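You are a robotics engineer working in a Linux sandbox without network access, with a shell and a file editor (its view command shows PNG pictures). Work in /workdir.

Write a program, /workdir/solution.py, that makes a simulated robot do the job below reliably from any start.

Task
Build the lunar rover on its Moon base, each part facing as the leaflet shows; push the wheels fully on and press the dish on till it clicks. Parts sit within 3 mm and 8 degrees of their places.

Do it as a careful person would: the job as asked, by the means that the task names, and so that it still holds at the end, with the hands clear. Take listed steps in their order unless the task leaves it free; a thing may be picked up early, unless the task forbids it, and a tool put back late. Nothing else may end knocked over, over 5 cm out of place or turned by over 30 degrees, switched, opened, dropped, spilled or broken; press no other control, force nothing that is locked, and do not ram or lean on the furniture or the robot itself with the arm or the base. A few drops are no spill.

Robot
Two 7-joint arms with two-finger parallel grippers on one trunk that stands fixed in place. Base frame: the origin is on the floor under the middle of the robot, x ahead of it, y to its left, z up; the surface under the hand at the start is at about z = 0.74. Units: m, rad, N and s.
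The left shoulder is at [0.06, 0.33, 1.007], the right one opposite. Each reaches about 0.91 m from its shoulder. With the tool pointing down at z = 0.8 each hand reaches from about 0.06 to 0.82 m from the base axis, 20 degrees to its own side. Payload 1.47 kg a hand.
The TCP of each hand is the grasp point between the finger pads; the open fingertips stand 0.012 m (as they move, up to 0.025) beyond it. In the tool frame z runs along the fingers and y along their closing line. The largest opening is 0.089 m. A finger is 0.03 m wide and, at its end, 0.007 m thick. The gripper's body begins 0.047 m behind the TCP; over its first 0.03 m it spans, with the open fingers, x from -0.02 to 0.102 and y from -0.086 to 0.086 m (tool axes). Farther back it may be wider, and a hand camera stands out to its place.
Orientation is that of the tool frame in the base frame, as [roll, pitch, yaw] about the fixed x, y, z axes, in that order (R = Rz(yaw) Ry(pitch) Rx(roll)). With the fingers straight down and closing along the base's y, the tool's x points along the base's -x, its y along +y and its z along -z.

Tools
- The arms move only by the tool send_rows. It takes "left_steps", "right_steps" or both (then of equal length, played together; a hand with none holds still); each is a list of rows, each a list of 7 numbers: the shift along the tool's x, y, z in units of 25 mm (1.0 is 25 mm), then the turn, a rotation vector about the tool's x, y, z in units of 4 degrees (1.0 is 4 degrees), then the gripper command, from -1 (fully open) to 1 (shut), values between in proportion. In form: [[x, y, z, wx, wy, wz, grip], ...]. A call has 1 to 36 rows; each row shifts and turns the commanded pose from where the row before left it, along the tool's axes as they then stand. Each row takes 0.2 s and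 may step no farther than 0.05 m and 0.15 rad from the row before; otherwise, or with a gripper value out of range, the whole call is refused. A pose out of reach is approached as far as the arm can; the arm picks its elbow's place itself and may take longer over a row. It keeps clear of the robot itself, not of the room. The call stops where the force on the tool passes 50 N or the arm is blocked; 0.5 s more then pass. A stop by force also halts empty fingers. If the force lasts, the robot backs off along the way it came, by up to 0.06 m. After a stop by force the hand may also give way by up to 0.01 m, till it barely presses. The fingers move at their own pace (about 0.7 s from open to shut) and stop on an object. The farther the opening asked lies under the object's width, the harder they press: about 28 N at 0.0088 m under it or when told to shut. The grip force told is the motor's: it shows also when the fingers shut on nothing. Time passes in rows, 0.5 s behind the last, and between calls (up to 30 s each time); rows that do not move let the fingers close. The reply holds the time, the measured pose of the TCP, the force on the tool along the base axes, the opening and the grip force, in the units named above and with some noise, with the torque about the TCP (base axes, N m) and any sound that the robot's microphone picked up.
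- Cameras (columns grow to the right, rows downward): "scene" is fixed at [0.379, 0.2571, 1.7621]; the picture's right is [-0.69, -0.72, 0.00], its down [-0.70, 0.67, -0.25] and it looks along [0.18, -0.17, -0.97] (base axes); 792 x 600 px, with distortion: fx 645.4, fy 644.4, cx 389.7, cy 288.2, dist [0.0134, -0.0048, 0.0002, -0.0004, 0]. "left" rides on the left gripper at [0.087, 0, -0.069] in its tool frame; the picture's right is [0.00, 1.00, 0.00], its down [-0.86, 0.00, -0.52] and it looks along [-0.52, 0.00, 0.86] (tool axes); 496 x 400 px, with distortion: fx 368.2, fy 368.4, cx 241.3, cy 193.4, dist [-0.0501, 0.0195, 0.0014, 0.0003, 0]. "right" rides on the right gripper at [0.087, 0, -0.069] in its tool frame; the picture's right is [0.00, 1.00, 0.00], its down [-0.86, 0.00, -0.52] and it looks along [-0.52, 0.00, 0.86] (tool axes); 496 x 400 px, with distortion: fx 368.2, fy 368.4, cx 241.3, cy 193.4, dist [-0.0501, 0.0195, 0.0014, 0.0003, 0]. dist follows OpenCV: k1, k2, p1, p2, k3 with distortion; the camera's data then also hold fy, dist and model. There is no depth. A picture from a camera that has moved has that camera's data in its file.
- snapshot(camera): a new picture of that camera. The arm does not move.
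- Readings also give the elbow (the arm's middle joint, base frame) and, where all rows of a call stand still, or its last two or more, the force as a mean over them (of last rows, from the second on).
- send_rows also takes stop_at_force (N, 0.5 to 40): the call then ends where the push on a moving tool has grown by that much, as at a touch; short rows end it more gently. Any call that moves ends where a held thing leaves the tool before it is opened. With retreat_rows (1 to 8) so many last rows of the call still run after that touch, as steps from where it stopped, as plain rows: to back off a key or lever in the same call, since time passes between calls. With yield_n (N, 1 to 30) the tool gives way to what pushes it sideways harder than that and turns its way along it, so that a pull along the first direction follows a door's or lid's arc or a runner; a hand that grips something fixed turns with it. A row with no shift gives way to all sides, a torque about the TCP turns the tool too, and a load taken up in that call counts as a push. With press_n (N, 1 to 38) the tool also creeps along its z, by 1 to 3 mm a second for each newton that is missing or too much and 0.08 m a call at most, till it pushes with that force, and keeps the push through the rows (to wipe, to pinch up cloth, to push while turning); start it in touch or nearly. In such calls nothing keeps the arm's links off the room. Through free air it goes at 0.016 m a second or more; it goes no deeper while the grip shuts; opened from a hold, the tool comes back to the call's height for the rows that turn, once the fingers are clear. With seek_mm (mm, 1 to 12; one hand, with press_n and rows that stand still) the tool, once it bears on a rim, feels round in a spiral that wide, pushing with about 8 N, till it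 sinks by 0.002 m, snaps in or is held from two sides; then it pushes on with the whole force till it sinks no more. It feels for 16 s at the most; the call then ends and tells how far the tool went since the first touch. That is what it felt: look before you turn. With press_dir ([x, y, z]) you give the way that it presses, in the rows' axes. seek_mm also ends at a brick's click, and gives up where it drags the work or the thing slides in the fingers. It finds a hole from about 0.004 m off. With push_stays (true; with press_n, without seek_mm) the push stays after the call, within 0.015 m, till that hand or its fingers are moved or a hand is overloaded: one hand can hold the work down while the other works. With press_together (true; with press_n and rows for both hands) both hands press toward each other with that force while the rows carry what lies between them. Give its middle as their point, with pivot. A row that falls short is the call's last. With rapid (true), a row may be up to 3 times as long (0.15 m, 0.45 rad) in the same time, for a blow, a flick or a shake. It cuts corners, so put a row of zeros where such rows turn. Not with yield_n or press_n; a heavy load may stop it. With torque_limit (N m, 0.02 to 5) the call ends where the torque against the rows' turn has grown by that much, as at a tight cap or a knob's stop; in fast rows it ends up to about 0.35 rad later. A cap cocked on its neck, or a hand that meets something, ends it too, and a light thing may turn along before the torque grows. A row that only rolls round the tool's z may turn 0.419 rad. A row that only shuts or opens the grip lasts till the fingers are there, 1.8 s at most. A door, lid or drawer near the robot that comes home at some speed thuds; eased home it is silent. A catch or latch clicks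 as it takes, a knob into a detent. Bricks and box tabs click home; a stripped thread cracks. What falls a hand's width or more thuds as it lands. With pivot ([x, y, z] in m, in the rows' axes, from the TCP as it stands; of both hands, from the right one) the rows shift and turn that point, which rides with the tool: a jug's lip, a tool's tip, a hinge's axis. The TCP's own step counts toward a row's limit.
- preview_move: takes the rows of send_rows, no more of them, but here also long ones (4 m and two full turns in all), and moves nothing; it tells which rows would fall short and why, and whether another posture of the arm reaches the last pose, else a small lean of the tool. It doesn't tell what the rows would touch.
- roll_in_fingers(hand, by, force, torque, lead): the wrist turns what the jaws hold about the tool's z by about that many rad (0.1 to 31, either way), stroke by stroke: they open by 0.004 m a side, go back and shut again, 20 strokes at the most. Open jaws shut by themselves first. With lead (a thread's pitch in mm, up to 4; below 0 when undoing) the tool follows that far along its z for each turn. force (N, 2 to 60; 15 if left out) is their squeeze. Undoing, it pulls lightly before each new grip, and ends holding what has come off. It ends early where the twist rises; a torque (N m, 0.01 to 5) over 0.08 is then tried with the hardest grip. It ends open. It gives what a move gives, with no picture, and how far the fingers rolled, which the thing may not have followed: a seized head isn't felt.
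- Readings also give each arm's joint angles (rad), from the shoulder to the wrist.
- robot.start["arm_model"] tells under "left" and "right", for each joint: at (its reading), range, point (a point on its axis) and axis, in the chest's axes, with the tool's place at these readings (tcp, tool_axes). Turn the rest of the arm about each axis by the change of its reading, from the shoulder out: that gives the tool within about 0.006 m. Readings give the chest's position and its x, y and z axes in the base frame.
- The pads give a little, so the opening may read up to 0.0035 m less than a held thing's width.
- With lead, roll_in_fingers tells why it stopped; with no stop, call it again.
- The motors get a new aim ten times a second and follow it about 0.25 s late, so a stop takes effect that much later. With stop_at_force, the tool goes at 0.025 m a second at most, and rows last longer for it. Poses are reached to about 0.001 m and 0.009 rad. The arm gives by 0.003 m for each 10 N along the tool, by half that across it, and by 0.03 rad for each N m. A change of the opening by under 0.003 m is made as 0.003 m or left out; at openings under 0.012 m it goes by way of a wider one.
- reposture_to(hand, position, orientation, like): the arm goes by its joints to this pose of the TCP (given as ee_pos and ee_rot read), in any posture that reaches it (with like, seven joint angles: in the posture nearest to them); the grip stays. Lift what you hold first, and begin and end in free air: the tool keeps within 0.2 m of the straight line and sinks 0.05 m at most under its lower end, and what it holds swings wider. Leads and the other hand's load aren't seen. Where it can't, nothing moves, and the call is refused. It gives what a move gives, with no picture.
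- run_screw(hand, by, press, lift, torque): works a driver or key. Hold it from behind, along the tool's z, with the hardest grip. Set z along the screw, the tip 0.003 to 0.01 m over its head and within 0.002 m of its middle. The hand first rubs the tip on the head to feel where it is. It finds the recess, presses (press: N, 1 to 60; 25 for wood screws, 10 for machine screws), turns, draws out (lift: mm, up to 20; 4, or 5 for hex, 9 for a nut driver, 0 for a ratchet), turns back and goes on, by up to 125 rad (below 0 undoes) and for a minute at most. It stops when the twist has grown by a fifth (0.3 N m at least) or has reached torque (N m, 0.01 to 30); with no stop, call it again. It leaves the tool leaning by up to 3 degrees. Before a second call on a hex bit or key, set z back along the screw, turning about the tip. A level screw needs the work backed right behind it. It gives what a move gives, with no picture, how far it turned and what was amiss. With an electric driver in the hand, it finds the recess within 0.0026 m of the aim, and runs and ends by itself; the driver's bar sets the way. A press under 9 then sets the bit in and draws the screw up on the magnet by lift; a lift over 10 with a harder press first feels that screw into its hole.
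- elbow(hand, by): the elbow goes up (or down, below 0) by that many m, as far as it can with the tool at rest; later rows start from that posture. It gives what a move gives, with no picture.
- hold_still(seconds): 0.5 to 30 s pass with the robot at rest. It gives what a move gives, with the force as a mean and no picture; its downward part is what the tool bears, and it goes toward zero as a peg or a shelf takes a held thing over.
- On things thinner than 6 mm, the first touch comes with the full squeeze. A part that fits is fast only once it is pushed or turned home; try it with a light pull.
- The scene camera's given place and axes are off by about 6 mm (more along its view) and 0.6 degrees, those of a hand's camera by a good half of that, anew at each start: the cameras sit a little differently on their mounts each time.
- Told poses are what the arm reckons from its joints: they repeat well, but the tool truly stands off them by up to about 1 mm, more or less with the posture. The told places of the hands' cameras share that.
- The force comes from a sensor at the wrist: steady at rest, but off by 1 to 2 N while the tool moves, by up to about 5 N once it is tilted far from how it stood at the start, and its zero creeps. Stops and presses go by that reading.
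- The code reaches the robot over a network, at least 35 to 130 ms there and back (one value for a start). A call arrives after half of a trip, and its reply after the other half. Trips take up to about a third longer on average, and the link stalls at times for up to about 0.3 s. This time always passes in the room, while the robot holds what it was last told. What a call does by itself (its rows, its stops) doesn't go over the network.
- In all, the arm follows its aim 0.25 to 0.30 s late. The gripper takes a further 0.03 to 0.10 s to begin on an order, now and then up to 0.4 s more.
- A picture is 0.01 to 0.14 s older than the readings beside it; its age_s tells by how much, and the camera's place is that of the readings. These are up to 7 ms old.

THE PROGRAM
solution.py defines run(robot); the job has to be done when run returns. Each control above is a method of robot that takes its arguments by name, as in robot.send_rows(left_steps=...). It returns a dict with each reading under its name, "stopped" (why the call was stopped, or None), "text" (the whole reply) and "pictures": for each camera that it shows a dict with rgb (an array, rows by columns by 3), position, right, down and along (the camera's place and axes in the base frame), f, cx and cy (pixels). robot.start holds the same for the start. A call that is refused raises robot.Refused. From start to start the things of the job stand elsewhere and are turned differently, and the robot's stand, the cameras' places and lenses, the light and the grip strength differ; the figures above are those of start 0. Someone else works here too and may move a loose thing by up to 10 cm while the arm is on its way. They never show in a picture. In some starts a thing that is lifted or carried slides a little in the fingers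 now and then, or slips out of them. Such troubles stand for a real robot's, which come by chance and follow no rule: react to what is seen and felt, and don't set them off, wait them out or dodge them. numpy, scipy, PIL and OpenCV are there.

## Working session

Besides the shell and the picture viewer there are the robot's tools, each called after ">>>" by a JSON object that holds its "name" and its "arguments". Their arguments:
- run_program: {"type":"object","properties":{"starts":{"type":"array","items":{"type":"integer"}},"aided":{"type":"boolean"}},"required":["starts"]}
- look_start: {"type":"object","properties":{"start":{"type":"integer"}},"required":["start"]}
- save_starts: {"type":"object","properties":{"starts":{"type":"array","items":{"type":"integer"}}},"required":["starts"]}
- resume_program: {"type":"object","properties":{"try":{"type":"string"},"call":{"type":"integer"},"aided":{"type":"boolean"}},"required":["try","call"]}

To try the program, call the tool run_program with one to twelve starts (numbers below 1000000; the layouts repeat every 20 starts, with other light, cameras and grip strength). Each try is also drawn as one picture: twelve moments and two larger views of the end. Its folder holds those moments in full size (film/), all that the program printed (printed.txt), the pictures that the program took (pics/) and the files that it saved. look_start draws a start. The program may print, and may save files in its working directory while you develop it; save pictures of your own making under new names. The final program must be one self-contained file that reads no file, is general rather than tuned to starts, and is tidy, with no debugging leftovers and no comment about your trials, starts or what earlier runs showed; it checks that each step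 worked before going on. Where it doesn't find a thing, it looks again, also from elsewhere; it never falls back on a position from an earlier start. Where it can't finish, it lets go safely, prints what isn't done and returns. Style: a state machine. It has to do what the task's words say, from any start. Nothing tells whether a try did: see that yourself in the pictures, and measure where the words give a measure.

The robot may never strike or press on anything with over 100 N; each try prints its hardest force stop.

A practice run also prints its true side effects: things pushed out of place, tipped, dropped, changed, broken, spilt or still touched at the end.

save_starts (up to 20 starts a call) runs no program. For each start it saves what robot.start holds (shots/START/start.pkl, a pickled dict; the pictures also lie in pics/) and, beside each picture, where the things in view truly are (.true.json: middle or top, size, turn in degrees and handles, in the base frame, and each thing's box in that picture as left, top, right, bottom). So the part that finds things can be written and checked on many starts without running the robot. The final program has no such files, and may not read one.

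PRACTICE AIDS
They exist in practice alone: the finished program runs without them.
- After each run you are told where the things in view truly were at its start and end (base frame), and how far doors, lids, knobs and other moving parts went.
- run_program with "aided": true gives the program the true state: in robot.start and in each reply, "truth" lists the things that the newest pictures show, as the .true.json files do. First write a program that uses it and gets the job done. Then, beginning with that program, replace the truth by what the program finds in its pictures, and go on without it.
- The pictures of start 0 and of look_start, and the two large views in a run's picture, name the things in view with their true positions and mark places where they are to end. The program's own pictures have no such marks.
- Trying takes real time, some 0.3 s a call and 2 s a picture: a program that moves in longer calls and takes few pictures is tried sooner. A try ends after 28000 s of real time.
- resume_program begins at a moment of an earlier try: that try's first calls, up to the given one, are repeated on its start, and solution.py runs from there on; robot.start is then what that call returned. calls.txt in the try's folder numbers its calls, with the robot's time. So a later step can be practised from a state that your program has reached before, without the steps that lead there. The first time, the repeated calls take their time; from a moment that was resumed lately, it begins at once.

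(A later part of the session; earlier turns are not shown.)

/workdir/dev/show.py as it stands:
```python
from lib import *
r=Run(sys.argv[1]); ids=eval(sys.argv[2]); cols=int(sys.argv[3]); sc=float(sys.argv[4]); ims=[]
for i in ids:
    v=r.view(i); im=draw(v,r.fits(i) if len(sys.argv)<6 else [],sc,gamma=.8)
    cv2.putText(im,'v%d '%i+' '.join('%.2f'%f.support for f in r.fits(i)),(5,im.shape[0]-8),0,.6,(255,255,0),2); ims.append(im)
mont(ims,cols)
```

>>> {"name": "run_program", "arguments": {"starts": [245,247,249,243,250,240,251]}}

```text
start 245: the program ran to its end; ended at 1787 s after 1221 calls; force stops 0; side effects: rv wheel0 on the floor; rv wheel1 on the floor; rv fender1 on the floor; rv wheel2 on the floor; rv fender2 on the floor; rv fender3 on the floor; picture: runs/020_start245/film.png
truly, at the start (base frame, m): moon base middle [0.67, 0.124, 0.756], turned 79.0 degrees; rover chassis middle [0.614, 0.425, 0.77], turned -78.0 degrees; rover wheel middle [0.537, -0.114, 0.77], turned -106.0 degrees; orange fender middle [0.627, -0.108, 0.758], turned -84.0 degrees; rover wheel middle [0.542, -0.164, 0.77], turned -106.0 degrees; orange fender middle [0.634, -0.18, 0.758], turned -84.0 degrees; rover wheel middle [0.547, -0.213, 0.77], turned -106.0 degrees; orange fender middle [0.721, -0.098, 0.758], turned -84.0 degrees; rover wheel middle [0.552, -0.263, 0.77], turned -106.0 degrees; orange fender middle [0.728, -0.171, 0.758], turned -84.0 degrees; blue rover seat middle [0.625, 0.313, 0.767], turned -78.0 degrees; blue rover seat middle [0.689, 0.326, 0.767], turned -78.0 degrees; black console middle [0.566, 0.303, 0.764], turned -78.0 degrees; gold camera middle [0.752, 0.34, 0.763], turned -78.0 degrees; antenna mast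 middle [0.746, -0.247, 0.777], turned -84.0 degrees; gold dish antenna middle [0.664, -0.265, 0.761], turned 153.0 degrees
truly, at the end (base frame, m): 
camera: doesn't seem to sit right
mast: slid in the fingers
mast: didn't go on
mast: doesn't seem to sit right
fender: met something on the way down
fender: met something on the way down
fender: met something on the way down
wheel: not where it was
wheel: the rover isn't where it was
wheel: the base isn't found
wheel: the base isn't found
wheel: the base isn't found
Not done: wheel, wheel, fender, mast, dish, the dish's click
real 2357 s, calls 1221, pics 154

start 247: the program ran to its end; ended at 1174 s after 804 calls; force stops 0; side effects: none; picture: runs/020_start247/film.png
truly, at the start (base frame, m): moon base middle [0.63, 0.064, 0.756], turned 62.0 degrees; rover chassis middle [0.591, 0.378, 0.77], turned -86.0 degrees; rover wheel middle [0.495, -0.14, 0.77], turned -115.0 degrees; orange fender middle [0.585, -0.143, 0.758], turned -90.0 degrees; rover wheel middle [0.495, -0.19, 0.77], turned -115.0 degrees; orange fender middle [0.585, -0.216, 0.758], turned -90.0 degrees; rover wheel middle [0.495, -0.24, 0.77], turned -115.0 degrees; orange fender middle [0.68, -0.143, 0.758], turned -90.0 degrees; rover wheel middle [0.495, -0.29, 0.77], turned -115.0 degrees; orange fender middle [0.68, -0.216, 0.758], turned -90.0 degrees; blue rover seat middle [0.585, 0.266, 0.767], turned -86.0 degrees; blue rover seat middle [0.65, 0.27, 0.767], turned -86.0 degrees; black console middle [0.525, 0.265, 0.764], turned -86.0 degrees; gold camera middle [0.715, 0.274, 0.763], turned -86.0 degrees; antenna mast middle [0.69, -0.293, 0.777], turned -90.0 degrees; gold dish antenna middle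 [0.617, -0.304, 0.761], turned -113.0 degrees
truly, at the end (base frame, m): moon base middle [0.63, 0.064, 0.756], turned 62.0 degrees; rover chassis middle [0.636, 0.061, 0.782], turned 62.0 degrees; rover wheel middle [0.715, 0.08, 0.786], turned -28.0 degrees; orange fender middle [0.592, 0.137, 0.804], turned 62.0 degrees; rover wheel middle [0.595, 0.144, 0.786], turned 150.0 degrees; orange fender middle [0.548, 0.055, 0.804], turned -118.0 degrees; rover wheel middle [0.544, 0.048, 0.786], turned 151.0 degrees; orange fender middle [0.668, -0.009, 0.804], turned -118.0 degrees; rover wheel middle [0.664, -0.016, 0.786], turned 126.0 degrees; orange fender middle [0.711, 0.073, 0.804], turned 62.0 degrees; blue rover seat middle [0.62, 0.093, 0.813], turned 62.0 degrees; blue rover seat middle [0.6, 0.056, 0.813], turned 62.0 degrees; black console middle [0.647, 0.055, 0.81], turned 62.0 degrees; gold camera middle [0.735, 0.036, 0.809], turned 62.0 degrees; antenna mast middle [0.709, -0.005, 0.823], turned -166.0 degrees; gold dish antenna middle [0.709, -0.005, 0.865], turned -139.0 degrees
The rover is built.
real 1828 s, calls 804, pics 93

start 249: the program ran to its end; ended at 1092 s after 779 calls; force stops 0; side effects: none; picture: runs/020_start249/film.png
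truly, at the start (base frame, m): moon base middle [0.637, 0.01, 0.756], turned -152.0 degrees; rover chassis middle [0.597, 0.342, 0.77], turned 83.0 degrees; rover wheel middle [0.495, -0.19, 0.77], turned -108.0 degrees; orange fender middle [0.585, -0.193, 0.758], turned -90.0 degrees; rover wheel middle [0.495, -0.24, 0.77], turned -108.0 degrees; orange fender middle [0.585, -0.266, 0.758], turned -90.0 degrees; rover wheel middle [0.495, -0.29, 0.77], turned -108.0 degrees; orange fender middle [0.68, -0.193, 0.758], turned -90.0 degrees; rover wheel middle [0.495, -0.34, 0.77], turned -108.0 degrees; orange fender middle [0.68, -0.266, 0.758], turned -90.0 degrees; blue rover seat middle [0.572, 0.221, 0.767], turned -92.0 degrees; blue rover seat middle [0.637, 0.218, 0.767], turned -92.0 degrees; black console middle [0.512, 0.226, 0.764], turned -92.0 degrees; gold camera middle [0.701, 0.216, 0.763], turned -92.0 degrees; antenna mast middle [0.69, -0.343, 0.777], turned -90.0 degrees; gold dish antenna middle [0.596, -0.35, 0.761], turned 136.0 degrees
truly, at the end (base frame, m): moon base middle [0.637, 0.01, 0.756], turned -152.0 degrees; rover chassis middle [0.633, 0.017, 0.782], turned -152.0 degrees; rover wheel middle [0.717, -0.025, 0.786], turned -63.0 degrees; orange fender middle [0.647, 0.091, 0.804], turned 28.0 degrees; rover wheel middle [0.654, 0.096, 0.786], turned 118.0 degrees; orange fender middle [0.709, -0.029, 0.804], turned 28.0 degrees; rover wheel middle [0.557, 0.045, 0.786], turned -78.0 degrees; orange fender middle [0.627, -0.072, 0.804], turned -152.0 degrees; rover wheel middle [0.619, -0.076, 0.786], turned -85.0 degrees; orange fender middle [0.564, 0.048, 0.804], turned -152.0 degrees; blue rover seat middle [0.666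, 0.001, 0.813], turned -153.0 degrees; blue rover seat middle [0.628, -0.019, 0.813], turned -153.0 degrees; black console middle [0.628, 0.028, 0.81], turned -152.0 degrees; gold camera middle [0.566, 0.093, 0.809], turned -153.0 degrees; antenna mast middle [0.61, 0.113, 0.823], turned -136.0 degrees; gold dish antenna middle [0.61, 0.113, 0.865], turned -103.0 degrees
The rover is built.
real 1680 s, calls 779, pics 93

start 243: the program ran to its end; ended at 1637 s after 1103 calls; force stops 0; side effects: none; picture: runs/020_start243/film.png
truly, at the start (base frame, m): moon base middle [0.481, 0.18, 0.756], turned -96.0 degrees; rover chassis middle [0.429, 0.481, 0.77], turned -96.0 degrees; rover wheel middle [0.345, -0.04, 0.77], turned -106.0 degrees; orange fender middle [0.435, -0.043, 0.758], turned -90.0 degrees; rover wheel middle [0.345, -0.09, 0.77], turned -106.0 degrees; orange fender middle [0.435, -0.116, 0.758], turned -90.0 degrees; rover wheel middle [0.345, -0.14, 0.77], turned -106.0 degrees; orange fender middle [0.53, -0.043, 0.758], turned -90.0 degrees; rover wheel middle [0.345, -0.19, 0.77], turned -106.0 degrees; orange fender middle [0.53, -0.116, 0.758], turned -90.0 degrees; blue rover seat middle [0.405, 0.371, 0.767], turned -96.0 degrees; blue rover seat middle [0.47, 0.364, 0.767], turned -96.0 degrees; black console middle [0.346, 0.38, 0.764], turned -96.0 degrees; gold camera middle [0.534, 0.358, 0.763], turned -96.0 degrees; antenna mast middle [0.54, -0.193, 0.777], turned -90.0 degrees; gold dish antenna middle [0.445, -0.191, 0.761], turned -90.0 degrees
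truly, at the end (base frame, m): moon base middle [0.481, 0.18, 0.756], turned -96.0 degrees; rover chassis middle [0.474, 0.181, 0.782], turned -95.0 degrees; rover wheel middle [0.544, 0.119, 0.786], turned 100.0 degrees; orange fender middle [0.553, 0.22, 0.804], turned 85.0 degrees; rover wheel middle [0.409, 0.132, 0.786], turned 108.0 degrees; orange fender middle [0.41, 0.141, 0.804], turned -95.0 degrees; rover wheel middle [0.419, 0.241, 0.786], turned 111.0 degrees; orange fender middle [0.545, 0.128, 0.804], turned -96.0 degrees; rover wheel middle [0.554, 0.228, 0.786], turned 96.0 degrees; orange fender middle [0.344, -0.024, 0.767], turned -93.0 degrees; blue rover seat middle [0.405, 0.371, 0.767], turned -96.0 degrees; blue rover seat middle [0.47, 0.364, 0.767], turned -96.0 degrees; black console middle [0.346, 0.38, 0.764], turned -96.0 degrees; gold camera middle [0.534, 0.358, 0.763], turned -96.0 degrees; antenna mast middle [0.54, -0.193, 0.777], turned -90.0 degrees; gold dish antenna middle [0.445, -0.191, 0.761], turned -90.0 degrees
chassis: not where it was
fender: the way was cut short
fender: no way to bring it
fender: no way to bring it
fender: not found
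fender: not where it was
fender: not found
fender: no way to bring it
fender: not found
fender: not found
fender: not found
fender: not found
fender: not found
Not done: fender, seat, seat, console, camera, mast, dish, the dish's click
real 1795 s, calls 1103, pics 154

start 250: the program ran to its end; ended at 1046 s after 776 calls; force stops 0; side effects: none; picture: runs/020_start250/film.png
truly, at the start (base frame, m): moon base middle [0.441, 0.004, 0.756], turned -81.0 degrees; rover chassis middle [0.415, 0.32, 0.77], turned -87.0 degrees; rover wheel middle [0.345, -0.19, 0.77], turned -111.0 degrees; orange fender middle [0.435, -0.193, 0.758], turned -90.0 degrees; rover wheel middle [0.345, -0.24, 0.77], turned -111.0 degrees; orange fender middle [0.435, -0.266, 0.758], turned -90.0 degrees; rover wheel middle [0.345, -0.29, 0.77], turned -111.0 degrees; orange fender middle [0.53, -0.193, 0.758], turned -90.0 degrees; rover wheel middle [0.345, -0.34, 0.77], turned -111.0 degrees; orange fender middle [0.53, -0.266, 0.758], turned -90.0 degrees; blue rover seat middle [0.407, 0.207, 0.767], turned -87.0 degrees; blue rover seat middle [0.472, 0.21, 0.767], turned -87.0 degrees; black console middle [0.347, 0.207, 0.764], turned -87.0 degrees; gold camera middle [0.537, 0.213, 0.763], turned -87.0 degrees; antenna mast middle [0.54, -0.343, 0.777], turned -90.0 degrees; gold dish antenna middle [0.47, -0.329, 0.761], turned -173.0 degrees
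truly, at the end (base frame, m): moon base middle [0.441, 0.004, 0.756], turned -81.0 degrees; rover chassis middle [0.434, 0.003, 0.782], turned -82.0 degrees; rover wheel middle [0.516, -0.04, 0.786], turned -11.0 degrees; orange fender middle [0.368, 0.041, 0.804], turned 98.0 degrees; rover wheel middle [0.366, 0.049, 0.786], turned -170.0 degrees; orange fender middle [0.502, 0.06, 0.804], turned 98.0 degrees; rover wheel middle [0.382, -0.06, 0.786], turned 8.0 degrees; orange fender middle [0.515, -0.032, 0.804], turned -82.0 degrees; rover wheel middle [0.501, 0.068, 0.786], turned 8.0 degrees; orange fender middle [0.381, -0.051, 0.804], turned -82.0 degrees; blue rover seat middle [0.46, 0.028, 0.813], turned -82.0 degrees; blue rover seat middle [0.466, -0.013, 0.813], turned -82.0 degrees; black console middle [0.422, 0.001, 0.81], turned -82.0 degrees; gold camera middle [0.34, -0.035, 0.809], turned -81.0 degrees; antenna mast middle [0.336, 0.014, 0.823], turned -81.0 degrees; gold dish antenna middle [0.336, 0.014, 0.865], turned 154.0 degrees
wheel: met something on the way down
wheel: didn't go on
wheel: met something on the way down
The rover is built.
real 1553 s, calls 776, pics 93

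start 240: the program ran to its end; ended at 1159 s after 765 calls; force stops 0; side effects: none; picture: runs/020_start240/film.png
truly, at the start (base frame, m): moon base middle [0.555, 0.104, 0.756], turned -176.0 degrees; rover chassis middle [0.583, 0.428, 0.77], turned -93.0 degrees; rover wheel middle [0.485, -0.106, 0.77], turned -112.0 degrees; orange fender middle [0.575, -0.103, 0.758], turned -86.0 degrees; rover wheel middle [0.488, -0.156, 0.77], turned -112.0 degrees; orange fender middle [0.603, -0.17, 0.758], turned 80.0 degrees; rover wheel middle [0.492, -0.206, 0.77], turned -112.0 degrees; orange fender middle [0.67, -0.096, 0.758], turned -86.0 degrees; rover wheel middle [0.495, -0.256, 0.77], turned -112.0 degrees; orange fender middle [0.675, -0.169, 0.758], turned -86.0 degrees; blue rover seat middle [0.565, 0.317, 0.767], turned -93.0 degrees; blue rover seat middle [0.63, 0.313, 0.767], turned -93.0 degrees; black console middle [0.505, 0.323, 0.764], turned -93.0 degrees; gold camera middle [0.694, 0.31, 0.763], turned -93.0 degrees; antenna mast middle [0.69, -0.246, 0.777], turned -86.0 degrees; gold dish antenna middle [0.595, -0.25, 0.761], turned -86.0 degrees
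truly, at the end (base frame, m): moon base middle [0.555, 0.104, 0.756], turned -176.0 degrees; rover chassis middle [0.554, 0.112, 0.782], turned -176.0 degrees; rover wheel middle [0.605, 0.176, 0.786], turned -113.0 degrees; orange fender middle [0.504, 0.169, 0.804], turned -176.0 degrees; rover wheel middle [0.614, 0.04, 0.786], turned -106.0 degrees; orange fender middle [0.597, 0.175, 0.804], turned 4.0 degrees; rover wheel middle [0.496, 0.169, 0.786], turned 96.0 degrees; orange fender middle [0.513, 0.034, 0.804], turned -176.0 degrees; rover wheel middle [0.504, 0.034, 0.786], turned -106.0 degrees; orange fender middle [0.605, 0.04, 0.804], turned 4.0 degrees; blue rover seat middle [0.577, 0.084, 0.813], turned -176.0 degrees; blue rover seat middle [0.535, 0.082, 0.813], turned -177.0 degrees; black console middle [0.554, 0.125, 0.81], turned -176.0 degrees; gold camera middle [0.524, 0.209, 0.809], turned -177.0 degrees; antenna mast middle [0.572, 0.209, 0.823], turned -52.0 degrees; gold dish antenna middle [0.572, 0.209, 0.865], turned -49.0 degrees
chassis: not where it was
The rover is built.
real 1651 s, calls 765, pics 98

start 251: the program ran to its end; ended at 1088 s after 800 calls; force stops 0; side effects: none; picture: runs/020_start251/film.png
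truly, at the start (base frame, m): moon base middle [0.393, 0.096, 0.756], turned -114.0 degrees; rover chassis middle [0.414, 0.399, 0.77], turned -83.0 degrees; rover wheel middle [0.345, -0.09, 0.77], turned -112.0 degrees; orange fender middle [0.435, -0.093, 0.758], turned -90.0 degrees; rover wheel middle [0.345, -0.14, 0.77], turned -112.0 degrees; orange fender middle [0.435, -0.166, 0.758], turned -90.0 degrees; rover wheel middle [0.345, -0.19, 0.77], turned -112.0 degrees; orange fender middle [0.53, -0.093, 0.758], turned -90.0 degrees; rover wheel middle [0.345, -0.24, 0.77], turned -112.0 degrees; orange fender middle [0.53, -0.166, 0.758], turned -90.0 degrees; blue rover seat middle [0.415, 0.287, 0.767], turned -83.0 degrees; blue rover seat middle [0.48, 0.294, 0.767], turned -83.0 degrees; black console middle [0.355, 0.283, 0.764], turned -83.0 degrees; gold camera middle [0.544, 0.302, 0.763], turned -83.0 degrees; antenna mast middle [0.54, -0.243, 0.777], turned -90.0 degrees; gold dish antenna middle [0.47, -0.237, 0.761], turned -18.0 degrees
truly, at the end (base frame, m): moon base middle [0.393, 0.096, 0.756], turned -114.0 degrees; rover chassis middle [0.386, 0.099, 0.782], turned -114.0 degrees; rover wheel middle [0.308, 0.073, 0.786], turned -50.0 degrees; orange fender middle [0.436, 0.026, 0.804], turned -114.0 degrees; rover wheel middle [0.353, 0.174, 0.786], turned -50.0 degrees; orange fender middle [0.473, 0.111, 0.804], turned 66.0 degrees; rover wheel middle [0.477, 0.118, 0.786], turned -45.0 degrees; orange fender middle [0.35, 0.166, 0.804], turned 66.0 degrees; rover wheel middle [0.433, 0.018, 0.786], turned -45.0 degrees; orange fender middle [0.312, 0.081, 0.804], turned -114.0 degrees; blue rover seat middle [0.421,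 0.106, 0.813], turned -114.0 degrees; blue rover seat middle [0.405, 0.068, 0.813], turned -114.0 degrees; black console middle [0.375, 0.104, 0.81], turned -114.0 degrees; gold camera middle [0.286, 0.117, 0.809], turned -113.0 degrees; antenna mast middle [0.309, 0.16, 0.823], turned -114.0 degrees; gold dish antenna middle [0.309, 0.16, 0.865], turned -86.0 degrees
seat: not where it was
The rover is built.
real 1627 s, calls 800, pics 98
```

```bash
cd /workdir; awk '/APPROACH camera/{f=1} f' runs/020_start245/dev.txt | grep -v "find_rover.*sup 0\.[6-9]\|CHOOSE\|judge.*True\|inplace.*sup 0\.[6-9]" | cut -c1-175 | head -120
```

```text
#608 t0 r1101 APPROACH camera left [753. 342. 744.] cost 2.3 w15 lean 10/10 roll 189/309
   v78 closer camera score 0.62 moved [0.2 2.  0. ] [0.  0.  3.9]
#614 t0 r1107 GRASP camera 
   v79 grasp sup 0.76 moved [-0.3 -0.2 -0. ] [-0.   0.   0.4]
#619 t0 r1114 CARRY camera 
#625 t915 r1123 ALIGN camera 
   v80 measure_held sup 0.79 moved [-0.1 -0.4  0.1] [-0.7  0.2 -0.7]
   v80 measure_held sup 0.79 moved [-0.1 -0.4  0.1] [-0.7  0.1 -0.7]
#631 t926 r1134 SET_DOWN camera 
   #634 t930 l 1  [0.5097, 0.0011, 0.7841] F [-0.1, -0.1, 0.0] o 0.0159  
   #635 t930 l 1  [0.5097, 0.0011, 0.7842] F [0.2, -0.3, -0.1] o 0.0159  
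   #636 t931 l 1  [0.5097, 0.0011, 0.783] F [-0.1, -0.2, 0.0] o 0.0159  
   #637 t932 l 1  [0.5098, 0.001, 0.7828] F [0.0, -0.2, 1.9] o 0.0159  
   v81 closer camera score 0.57 moved [-0.   0.2  0. ] [ 0.  -0.   0.2]
#642 t0 r1145 APPROACH camera left [510.   1. 740.] cost 10.2 w15 lean 20/20 roll 119/185
   v82 closer camera score 0.44 moved [-0.2 -1.1 -0. ] [-0.  -0.   1.1]
#647 t0 r1151 GRASP camera 
   v83 grasp sup 0.64 moved [ 0.1  0.  -0. ] [ 0.   0.  -0.7]
#654 t0 r1159 CARRY camera 
#659 t962 r1165 ALIGN camera 
   v84 measure_held sup 0.73 moved [ 0.4 -0.  -1.1] [-0.3  3.2 -0.2]
   v84 measure_held sup 0.73 moved [ 0.4 -0.  -1.1] [-0.3  3.2 -0.2]
   v85 measure_held sup 0.71 moved [ 0.2 -0.  -0.3] [-0.5 -0.4 -0.3]
   v85 measure_held sup 0.71 moved [ 0.2 -0.  -0.3] [-0.5 -0.4 -0.3]
   v85 find_rover sup 0.57 moved [-0.4  0.3 -0.1] [ 0.1 -0.1  0. ]
#668 t974 r1180 INSERT camera 
   #669 t977 l 16 {'stop_at_force': 2.5} [0.7759, 0.1279, 0.8458] F [0.6, -0.2, -0.3] o 0.0159 stopped in row 8 (left hand): force 
   #670 t978 l 1  [0.7757, 0.1277, 0.8445] F [0.4, -0.3, 0.1] o 0.0159  
   #671 t978 l 1  [0.7757, 0.1278, 0.8445] F [0.6, -0.5, -0.1] o 0.0159  
   #672 t979 l 1  [0.7761, 0.1279, 0.8434] F [0.3, -0.4, 0.0] o 0.0159  
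   #673 t980 l 1  [0.7774, 0.128, 0.8421] F [-0.5, -0.4, -0.2] o 0.0159  
   #674 t981 l 1  [0.7762, 0.1285, 0.8401] F [0.3, -0.3, 0.0] o 0.0159  
   #675 t982 l 1  [0.7762, 0.1286, 0.8403] F [0.5, -0.4, -0.2] o 0.0159  
   #676 t983 l 1  [0.7774, 0.129, 0.8392] F [-0.7, -0.6, 0.2] o 0.0159  
   #677 t984 l 1  [0.7774, 0.129, 0.8381] F [0.0, -0.5, -0.1] o 0.0159  
   #678 t984 l 1  [0.7775, 0.1288, 0.8371] F [0.0, -0.8, 0.5] o 0.0159  
   #679 t986 l 1  [0.7776, 0.129, 0.8367] F [0.5, 0.1, 1.7] o 0.0159  
#679 t986 r1222 RELEASE camera off [ 1.7 -1.8  0.2] [ 0.1  0.4 -0. ]
   v86 release sup 0.60 moved [-1.1  0.1 -5. ] [-1.9  1.7  0.7]
   judge camera short -4.9 aside 0.8 turn 2.7 sup 0.60 False
!! SETBACK doesn't seem to sit right
#684 t0 r1230 INSPECT camera 
   v[87, 88] inplace wheel sup 0.56 shown 0.24 moved [ 0.8  0.2 -0. ] [0.3 0.8 1. ]
   v[87, 88] inplace wheel sup 0.57 shown 0.21 moved [ 1.9 -0.3 -2.2] [ 0.3  2.2 -1.4]
   judge wheel short 1.9 aside 2.2 turn 2.6 sup 0.57 False
#705 t0 r1365 APPROACH fender left [610. 170. 790.] cost 9.7 w40 lean 5/23 roll 181/119
   v89 closer fender score 0.81 moved [-0.2 -0.1  0. ] [-0.   0.  -0.1]
#719 t0 r1395 GRASP fender 
   v90 grasp sup 0.69 moved [0.1 0.1 0. ] [-0.  -0.  -0.5]
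#724 t0 r1404 CARRY fender 
#728 t1080 r1412 ALIGN fender 
   v91 measure_held sup 0.83 moved [ 0.4  0.  -0.6] [-0.4  0.  -0.3]
   v91 measure_held sup 0.83 moved [ 0.4  0.  -0.6] [-0.4  0.  -0.2]
#733 t1090 r1424 SET_DOWN fender 
   #736 t1094 l 1  [0.5246, 0.0005, 0.7805] F [0.2, -0.2, 0.0] o 0.0405  
   #737 t1094 l 1  [0.5246, 0.0005, 0.7807] F [0.2, -0.4, 0.2] o 0.0405  
   #738 t1095 l 1  [0.5245, 0.0006, 0.7797] F [0.0, -0.2, 0.2] o 0.0405  
   #739 t1096 l 1  [0.5246, 0.0006, 0.7792] F [-0.1, 0.2, 1.4] o 0.0405  
   v92 closer fender score 0.79 moved [-0.1 -0.9 -0.1] [-0.2 -0.   0.5]
#744 t0 r1437 APPROACH wheel left [615. 193. 783.] cost 4.4 w53 lean 2/0 roll 89/92
   v93 closer wheel score 0.71 moved [-0.2  0.2  0.1] [-0.1 -0.   1.3]
#750 t0 r1447 GRASP wheel 
   v94 grasp sup 0.35 moved [-0.2  0.7  0.3] [ 0.2 -0.   0.7]
#757 t0 r1459 INSERT wheel 
   #759 t1125 l 1  [0.6155, 0.2018, 0.799] F [-0.1, 2.7, 1.2] o 0.0531  
   #760 t1126 l 1  [0.6155, 0.2017, 0.7991] F [0.4, 3.4, 1.0] o 0.0531  
#760 t1126 r1473 RELEASE wheel off [-0.7  0.3  0.2] [-0.2 -0.1  0.1]
   v95 release sup 0.83 moved [ 0.5  0.2 -0.4] [-2.   0.4  0.4]
#765 t0 r1480 APPROACH fender left [495.  -0. 743.] cost 9.1 w40 lean 23/0 roll 120/184
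   v96 closer fender score 0.79 moved [-0.1 -0.  -0.1] [-0. -0.  0.]
#771 t0 r1485 GRASP fender 
   v97 grasp sup 0.75 moved [-0.2  0.3 -0.1] [-0.  -0.1  0.2]
#776 t0 r1493 CARRY fender 
#780 t1154 r1499 ALIGN fender 
   v98 measure_held sup 0.80 moved [ 0.1 -0.1 -0. ] [ 0.3 -0.2  0.1]
   v98 measure_held sup 0.80 moved [ 0.1 -0.1 -0. ] [ 0.3 -0.2  0.1]
   v99 measure_held sup 0.70 moved [0.1 0.  0. ] [ 0.4 -0.1  0. ]
   v99 measure_held sup 0.70 moved [0.1 0.  0. ] [ 0.4 -0.1 -0. ]
#789 t1166 r1516 INSERT fender 
   #790 t1171 l 16 {'stop_at_force': 2.5} [0.612, 0.1822, 0.836] F [0.0, -0.5, 0.6] o 0.0405 stopped in row 16 (left hand): force 
   #791 t1172 l 1  [0.6121, 0.1822, 0.836] F [-0.3, 0.1, 2.3] o 0.0405  
#791 t1172 r1530 RELEASE fender off [-0.6 -0.5  0.9] [ 0.1  0.1 -0.2]
   v100 release sup 0.78 moved [-0.6 -0.3  0.2] [-0.3 -0.8 -0.1]
#796 t0 r1537 APPROACH mast right [ 747. -245.  744.] cost 17.4 w16 lean 30/30 roll 243/175
   v101 closer mast score 0.55 moved [-1.4 -1.   0. ] [ 0.   0.  -5.7]
#809 t0 r1549 GRASP mast 
   v102 grasp sup 0.55 moved [0.2 0.1 0. ] [ 0.  -0.1 -0.2]
#816 t0 r1555 CARRY mast 
#821 t1210 r1561 ALIGN mast 
   v103 measure_held sup 0.59 moved [-0.3  0.1  0.2] [ 0.  -0.3  0.1]
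   v103 measure_held sup 0.68 moved [-0.9  0.1 -0.6] [-0.  -8.8  0. ]
!! SETBACK slid in the fingers
#823 t0 r1564 CARRY mast 
#826 t1216 r1569 ALIGN mast 
   v104 measure_held sup 0.68 moved [-0.3 -0.   0.1] [ 0.2 -1.1  0.1]
   v104 measure_held sup 0.67 moved [-0.3  0.   0.3] [-0.1  0.   0. ]
   v105 measure_held sup 0.63 moved [-0.   0.   0.1] [-0.1 -0.  -0. ]
   v105 measure_held sup 0.63 moved [-0.   0.   0.1] [ 0. -0.  0.]
   v105 find_rover sup 0.56 moved [-0.4 -0.7  0.3] [-0.2  0.1  0.1]
#833 t1227 r1581 INSERT mast 
   #834 t1229 r 16 {'stop_at_force': 2.5} [0.7554, 0.0756, 0.8646] F [0.3, -0.1, 2.7] o 0.0156 stopped in row 8 (right hand): force 
   #835 t1230 r 1  [0.7554, 0.0755, 0.8643] F [0.6, 0.0, 3.0] o 0.0156  
   #836 t1231 r 1  [0.7556, 0.0753, 0.8635] F [1.1, 0.1, 3.1] o 0.0156  
   #837 t1232 r 1  [0.756, 0.0749, 0.8622] F [1.5, -0.4, 3.3] o 0.0156  
   #838 t1233 r 1  [0.7563, 0.075, 0.8613] F [1.4, -0.1, 3.4] o 0.0156  
   #839 t1233 r 1  [0.7565, 0.0749, 0.8607] F [0.9, -0.1, 3.5] o 0.0156  
   #840 t1234 r 1  [0.7566, 0.0749, 0.8606] F [0.9, -0.5, 4.1] o 0.0156  
   #841 t1235 r 1  [0.7566, 0.0749, 0.8603] F [0.4, -0.4, 4.8] o 0.0156  
   #842 t1236 r 1  [0.757, 0.0749, 0.8602] F [-0.8, -0.6, 5.2] o 0.0156  
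   #843 t1237 r 1  [0.7566, 0.0749, 0.86] F [1.4, 1.3, 4.4] o 0.0156  
   #844 t1238 r 1  [0.7568, 0.075, 0.86] F [-0.2, -0.3, 5.6] o 0.0156  
   #845 t1239 r 1  [0.7568, 0.075, 0.8599] F [0.3, -0.3, 5.9] o 0.0156  
   #846 t1240 r 1  [0.7569, 0.075, 0.8599] F [0.3, -0.3, 5.7] o 0.0156  
   #847 t1240 r 1  [0.7567, 0.0748, 0.8598] F [0.9, 0.6, 5.6] o 0.0156  
   #848 t1241 r 1  [0.7569, 0.075, 0.8598] F [-0.4, -0.6, 5.9] o 0.0156  
   #849 t1242 r 1  [0.7568, 0.0748, 0.8597] F [0.9, 0.4, 5.3] o 0.0156  
!! SETBACK didn't go on
#850 t1244 r1654 ALIGN mast 
   v106 measure_held sup 0.62 moved [-0.3 -0.   0.2] [ 0.3 -0.4  0.2]
   v106 measure_held sup 0.62 moved [-0.3 -0.   0.2] [ 0.3 -0.4  0.2]
```

View /workdir/runs/020_start245/film.png

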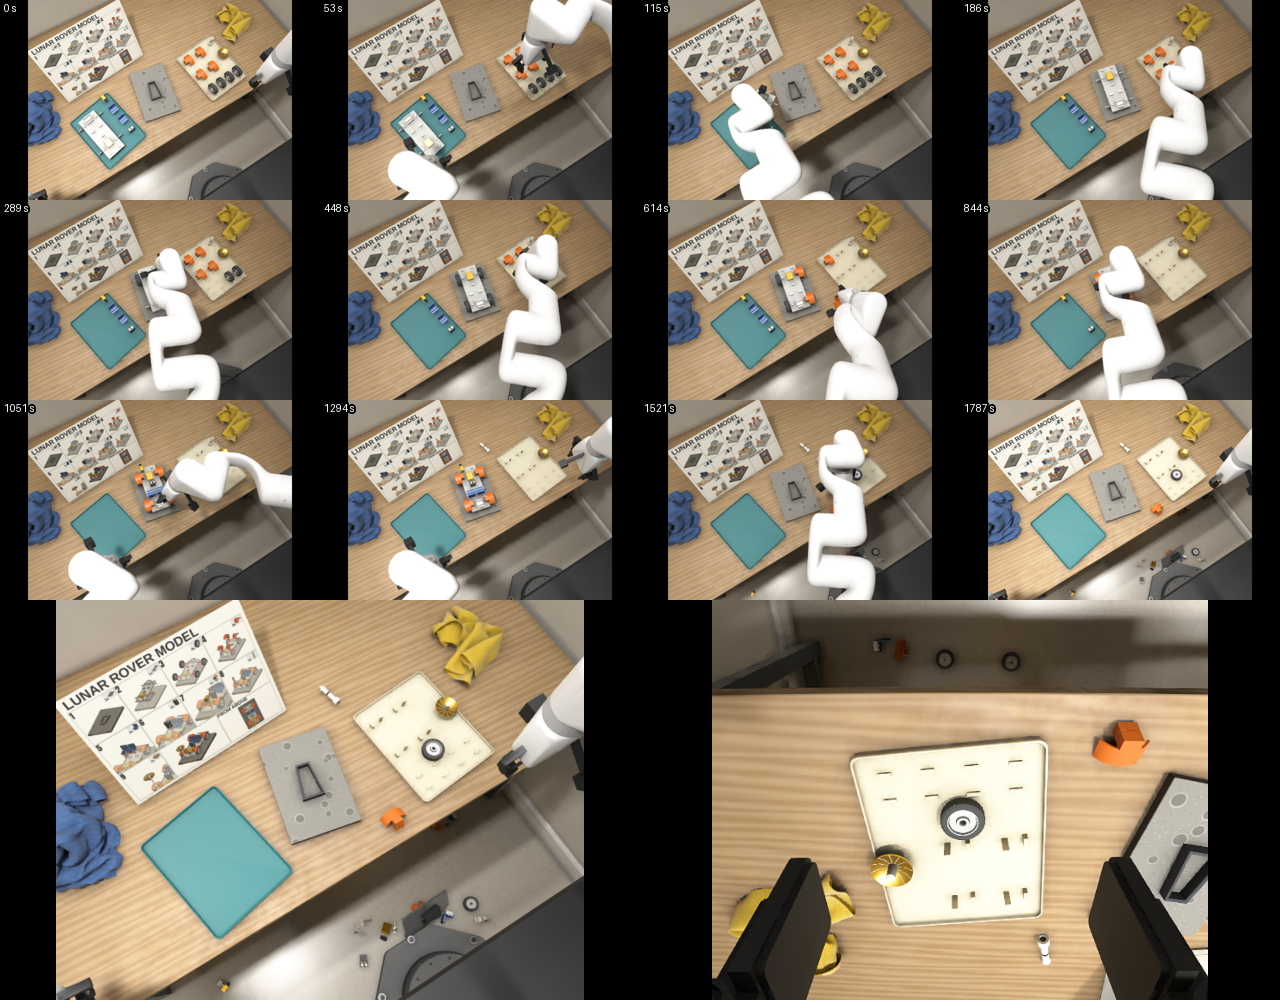

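```bash
cd /workdir; awk '/#850 /{f=1} f' runs/020_start245/dev.txt | grep -v "find_rover.*sup 0\.[6-9]\|CHOOSE\|judge.*True\|inplace.*sup 0\.[6-9]" | uniq | cut -c1-165 | head -90; cd dev; python3 show.py 020_start245 "[86,87,88,102,103,105,106,107,108]" 3 1.3
```

```text
#850 t1244 r1654 ALIGN mast 
   v106 measure_held sup 0.62 moved [-0.3 -0.   0.2] [ 0.3 -0.4  0.2]
   v106 find_rover sup 0.53 moved [ 0.6 -0.6 -0. ] [ 0.3 -0.  -0.6]
   v107 measure_held sup 0.63 moved [-0.7  0.   0.6] [ 0.3 -0.4  0.2]
   v107 measure_held sup 0.61 moved [-0.5 -0.   0.4] [ 0.3 -0.4  0.3]
   v107 find_rover sup 0.58 moved [-0.8  0.7  0.2] [-0.1  0.   0.8]
#859 t1253 r1689 INSERT mast 
#860 t1257 r1698 RELEASE mast off [2.6 0.  1.5] [ 0.2 -0.1  0.4]
   v108 release sup 0.20 moved [-9.3  0.3  0.2] [1.2 0.3 0.5]
   judge mast short 0.2 aside 9.1 turn 1.2 sup 0.20 False
!! SETBACK doesn't seem to sit right
#865 t0 r1704 INSPECT mast 
   judge wheel short 2.3 aside 1.1 turn 1.1 sup 0.70 False
   v[109, 110] inplace wheel sup 0.55 shown 0.24 moved [ 0.6  0.4 -0.1] [-0.   0.9 -0.5]
   v[109, 110] inplace wheel sup 0.57 shown 0.21 moved [ 2.  -0.2 -2.1] [ 0.   2.5 -1.8]
   judge wheel short 2.0 aside 2.1 turn 3.1 sup 0.57 False
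   v[109, 110] inplace mast sup 0.22 shown 0.81 moved [ 1.   0.8 -0.2] [ 3.6 -1.  -0.2]
   judge mast short -0.3 aside 1.4 turn 3.8 sup 0.22 False
#895 t0 r1733 SURVEY mast 
   base [669.1 126.3 740. ] [ 0.   0.  78.5] dish(663,-263,760) mast(762,102,798)!
#953 t0 r1884 APPROACH fender left [729.  80. 790.] cost 13.5 w40 lean 11/25 roll 192/302
   v119 closer fender score 0.79 moved [-0.6  0.2  0. ] [-0.  -0.   0.1]
#964 t0 r2002 APPROACH fender left [729.  79. 790.] cost 15.2 w40 lean 11/25 roll 192/302
   v120 closer fender score 0.79 moved [-0.2 -0.2  0.1] [-0.   0.   0.1]
#969 t0 r2021 GRASP fender 
   v121 grasp sup 0.72 moved [0.3 0.2 0. ] [ 0.   0.  -0.2]
#976 t0 r2032 CARRY fender 
#980 t1464 r2059 ALIGN fender 
   v122 measure_held sup 0.79 moved [ 0.2 -0.1 -0.1] [-0.3 -0.3 -0.1]
   #984 t1472 l 26 {'stop_at_force': 3} [0.5063, 0.0033, 0.8189] F [0.1, -0.7, -1.0] o 0.0405 stopped in row 22 (left hand): force 
!! SETBACK met something on the way down
#984 t1472 r2082 CARRY fender 
#987 t1475 r2090 ALIGN fender 
   v123 measure_held sup 0.82 moved [ 0.2 -0.1 -0.2] [-0.3 -0.4 -0.2]
   #991 t1482 l 22 {'stop_at_force': 3} [0.5055, 0.0032, 0.8192] F [-0.1, -0.2, 0.6] o 0.0405 stopped in row 17 (left hand): force 
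!! SETBACK met something on the way down
#991 t1482 r2111 CARRY fender 
#994 t1485 r2119 ALIGN fender 
   v124 measure_held sup 0.81 moved [ 0.2 -0.1 -0.2] [-0.3 -0.2 -0.2]
   #998 t1492 l 22 {'stop_at_force': 3} [0.5049, 0.0043, 0.8187] F [-0.1, -0.5, 0.2] o 0.0405 stopped in row 17 (left hand): force 
!! SETBACK met something on the way down
#998 t1492 r2141 CARRY fender 
   #999 t1494 l 3  [0.5056, 0.0034, 0.878] F [-0.1, -0.5, 0.3] o 0.0405  {'heard': 'crash, thud, thud, thud, thud'}
   #1000 t1494.6 repost l [0.5052, 0.0036, 0.878] err [0.1 0.8 0.4] [0.6  0.75 0.   1.19 0.07 1.63 2.12] like [0.6  0.75 0.   1.19 0.   1.63 2.13]  {'heard': 'thud, 
#1001 t1495 r2147 ALIGN fender 
   v125 measure_held sup 0.82 moved [ 0.1 -0.  -0.2] [-0.1  0.  -0.3]
   v125 measure_held sup 0.82 moved [ 0.1 -0.  -0.2] [-0.2  0.1 -0.3]
#1006 t1505 r2157 SET_DOWN fender 
   #1009 t1509 l 1  [0.5053, 0.0029, 0.7812] F [-0.3, 0.0, 0.3] o 0.0405  
   #1010 t1509 l 1  [0.5052, 0.0028, 0.7803] F [0.1, -0.5, 0.2] o 0.0405  
   #1011 t1510 l 1  [0.5052, 0.0028, 0.7803] F [0.0, -0.1, 0.3] o 0.0405  
   #1012 t1511 l 1  [0.5052, 0.0027, 0.7794] F [-0.4, -0.1, 0.6] o 0.0405  
   #1013 t1512 l 1  [0.5053, 0.0026, 0.7794] F [-0.9, 0.4, 2.8] o 0.0405  
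   v126 closer fender score 0.77 moved [0.5 0.6 0.2] [-0.1 -0.   0.1]
#1018 t0 r2169 APPROACH wheel left [725.  55. 784.] cost 7.9 w53 lean 15/15 roll 284/282
   v127 find_rover sup 0.07 moved [11.2  5.1 -0. ] [0.  0.  1.5]
   v127 closer wheel score 0.07 moved [11.3 11.6 -0.1] [-0.1  0.1 -9.3]
!! SETBACK not where it was
#1024 t0 r2175 INSPECT wheel 
   v128 find_rover sup 0.11 moved [-2.6 12.9  0.3] [-0.5 -1.1  1.2]
   v129 find_rover sup 0.13 moved [ 15.5 -33.9   0.4] [0.  0.9 2.9]
!! SETBACK the rover isn't where it was
#1045 t0 r2194 SURVEY wheel 
!! SETBACK the base isn't found
   base [669.8 124.9 740. ] [ 0.   0.  78.2] dish(663,-263,760) mast(762,102,798)! fend(493,0,751)!
#1102 t0 r2242 SURVEY wheel 
!! SETBACK the base isn't found
   base [669.8 124.9 740. ] [ 0.   0.  78.2] dish(663,-263,760) mast(762,102,798)! fend(493,0,751)!
#1156 t0 r2293 SURVEY wheel 
!! SETBACK the base isn't found
   base [669.8 124.9 740. ] [ 0.   0.  78.2] dish(663,-263,760) mast(762,102,798)! fend(493,0,751)!
#1210 t0 r2343 FINISH wheel 
```

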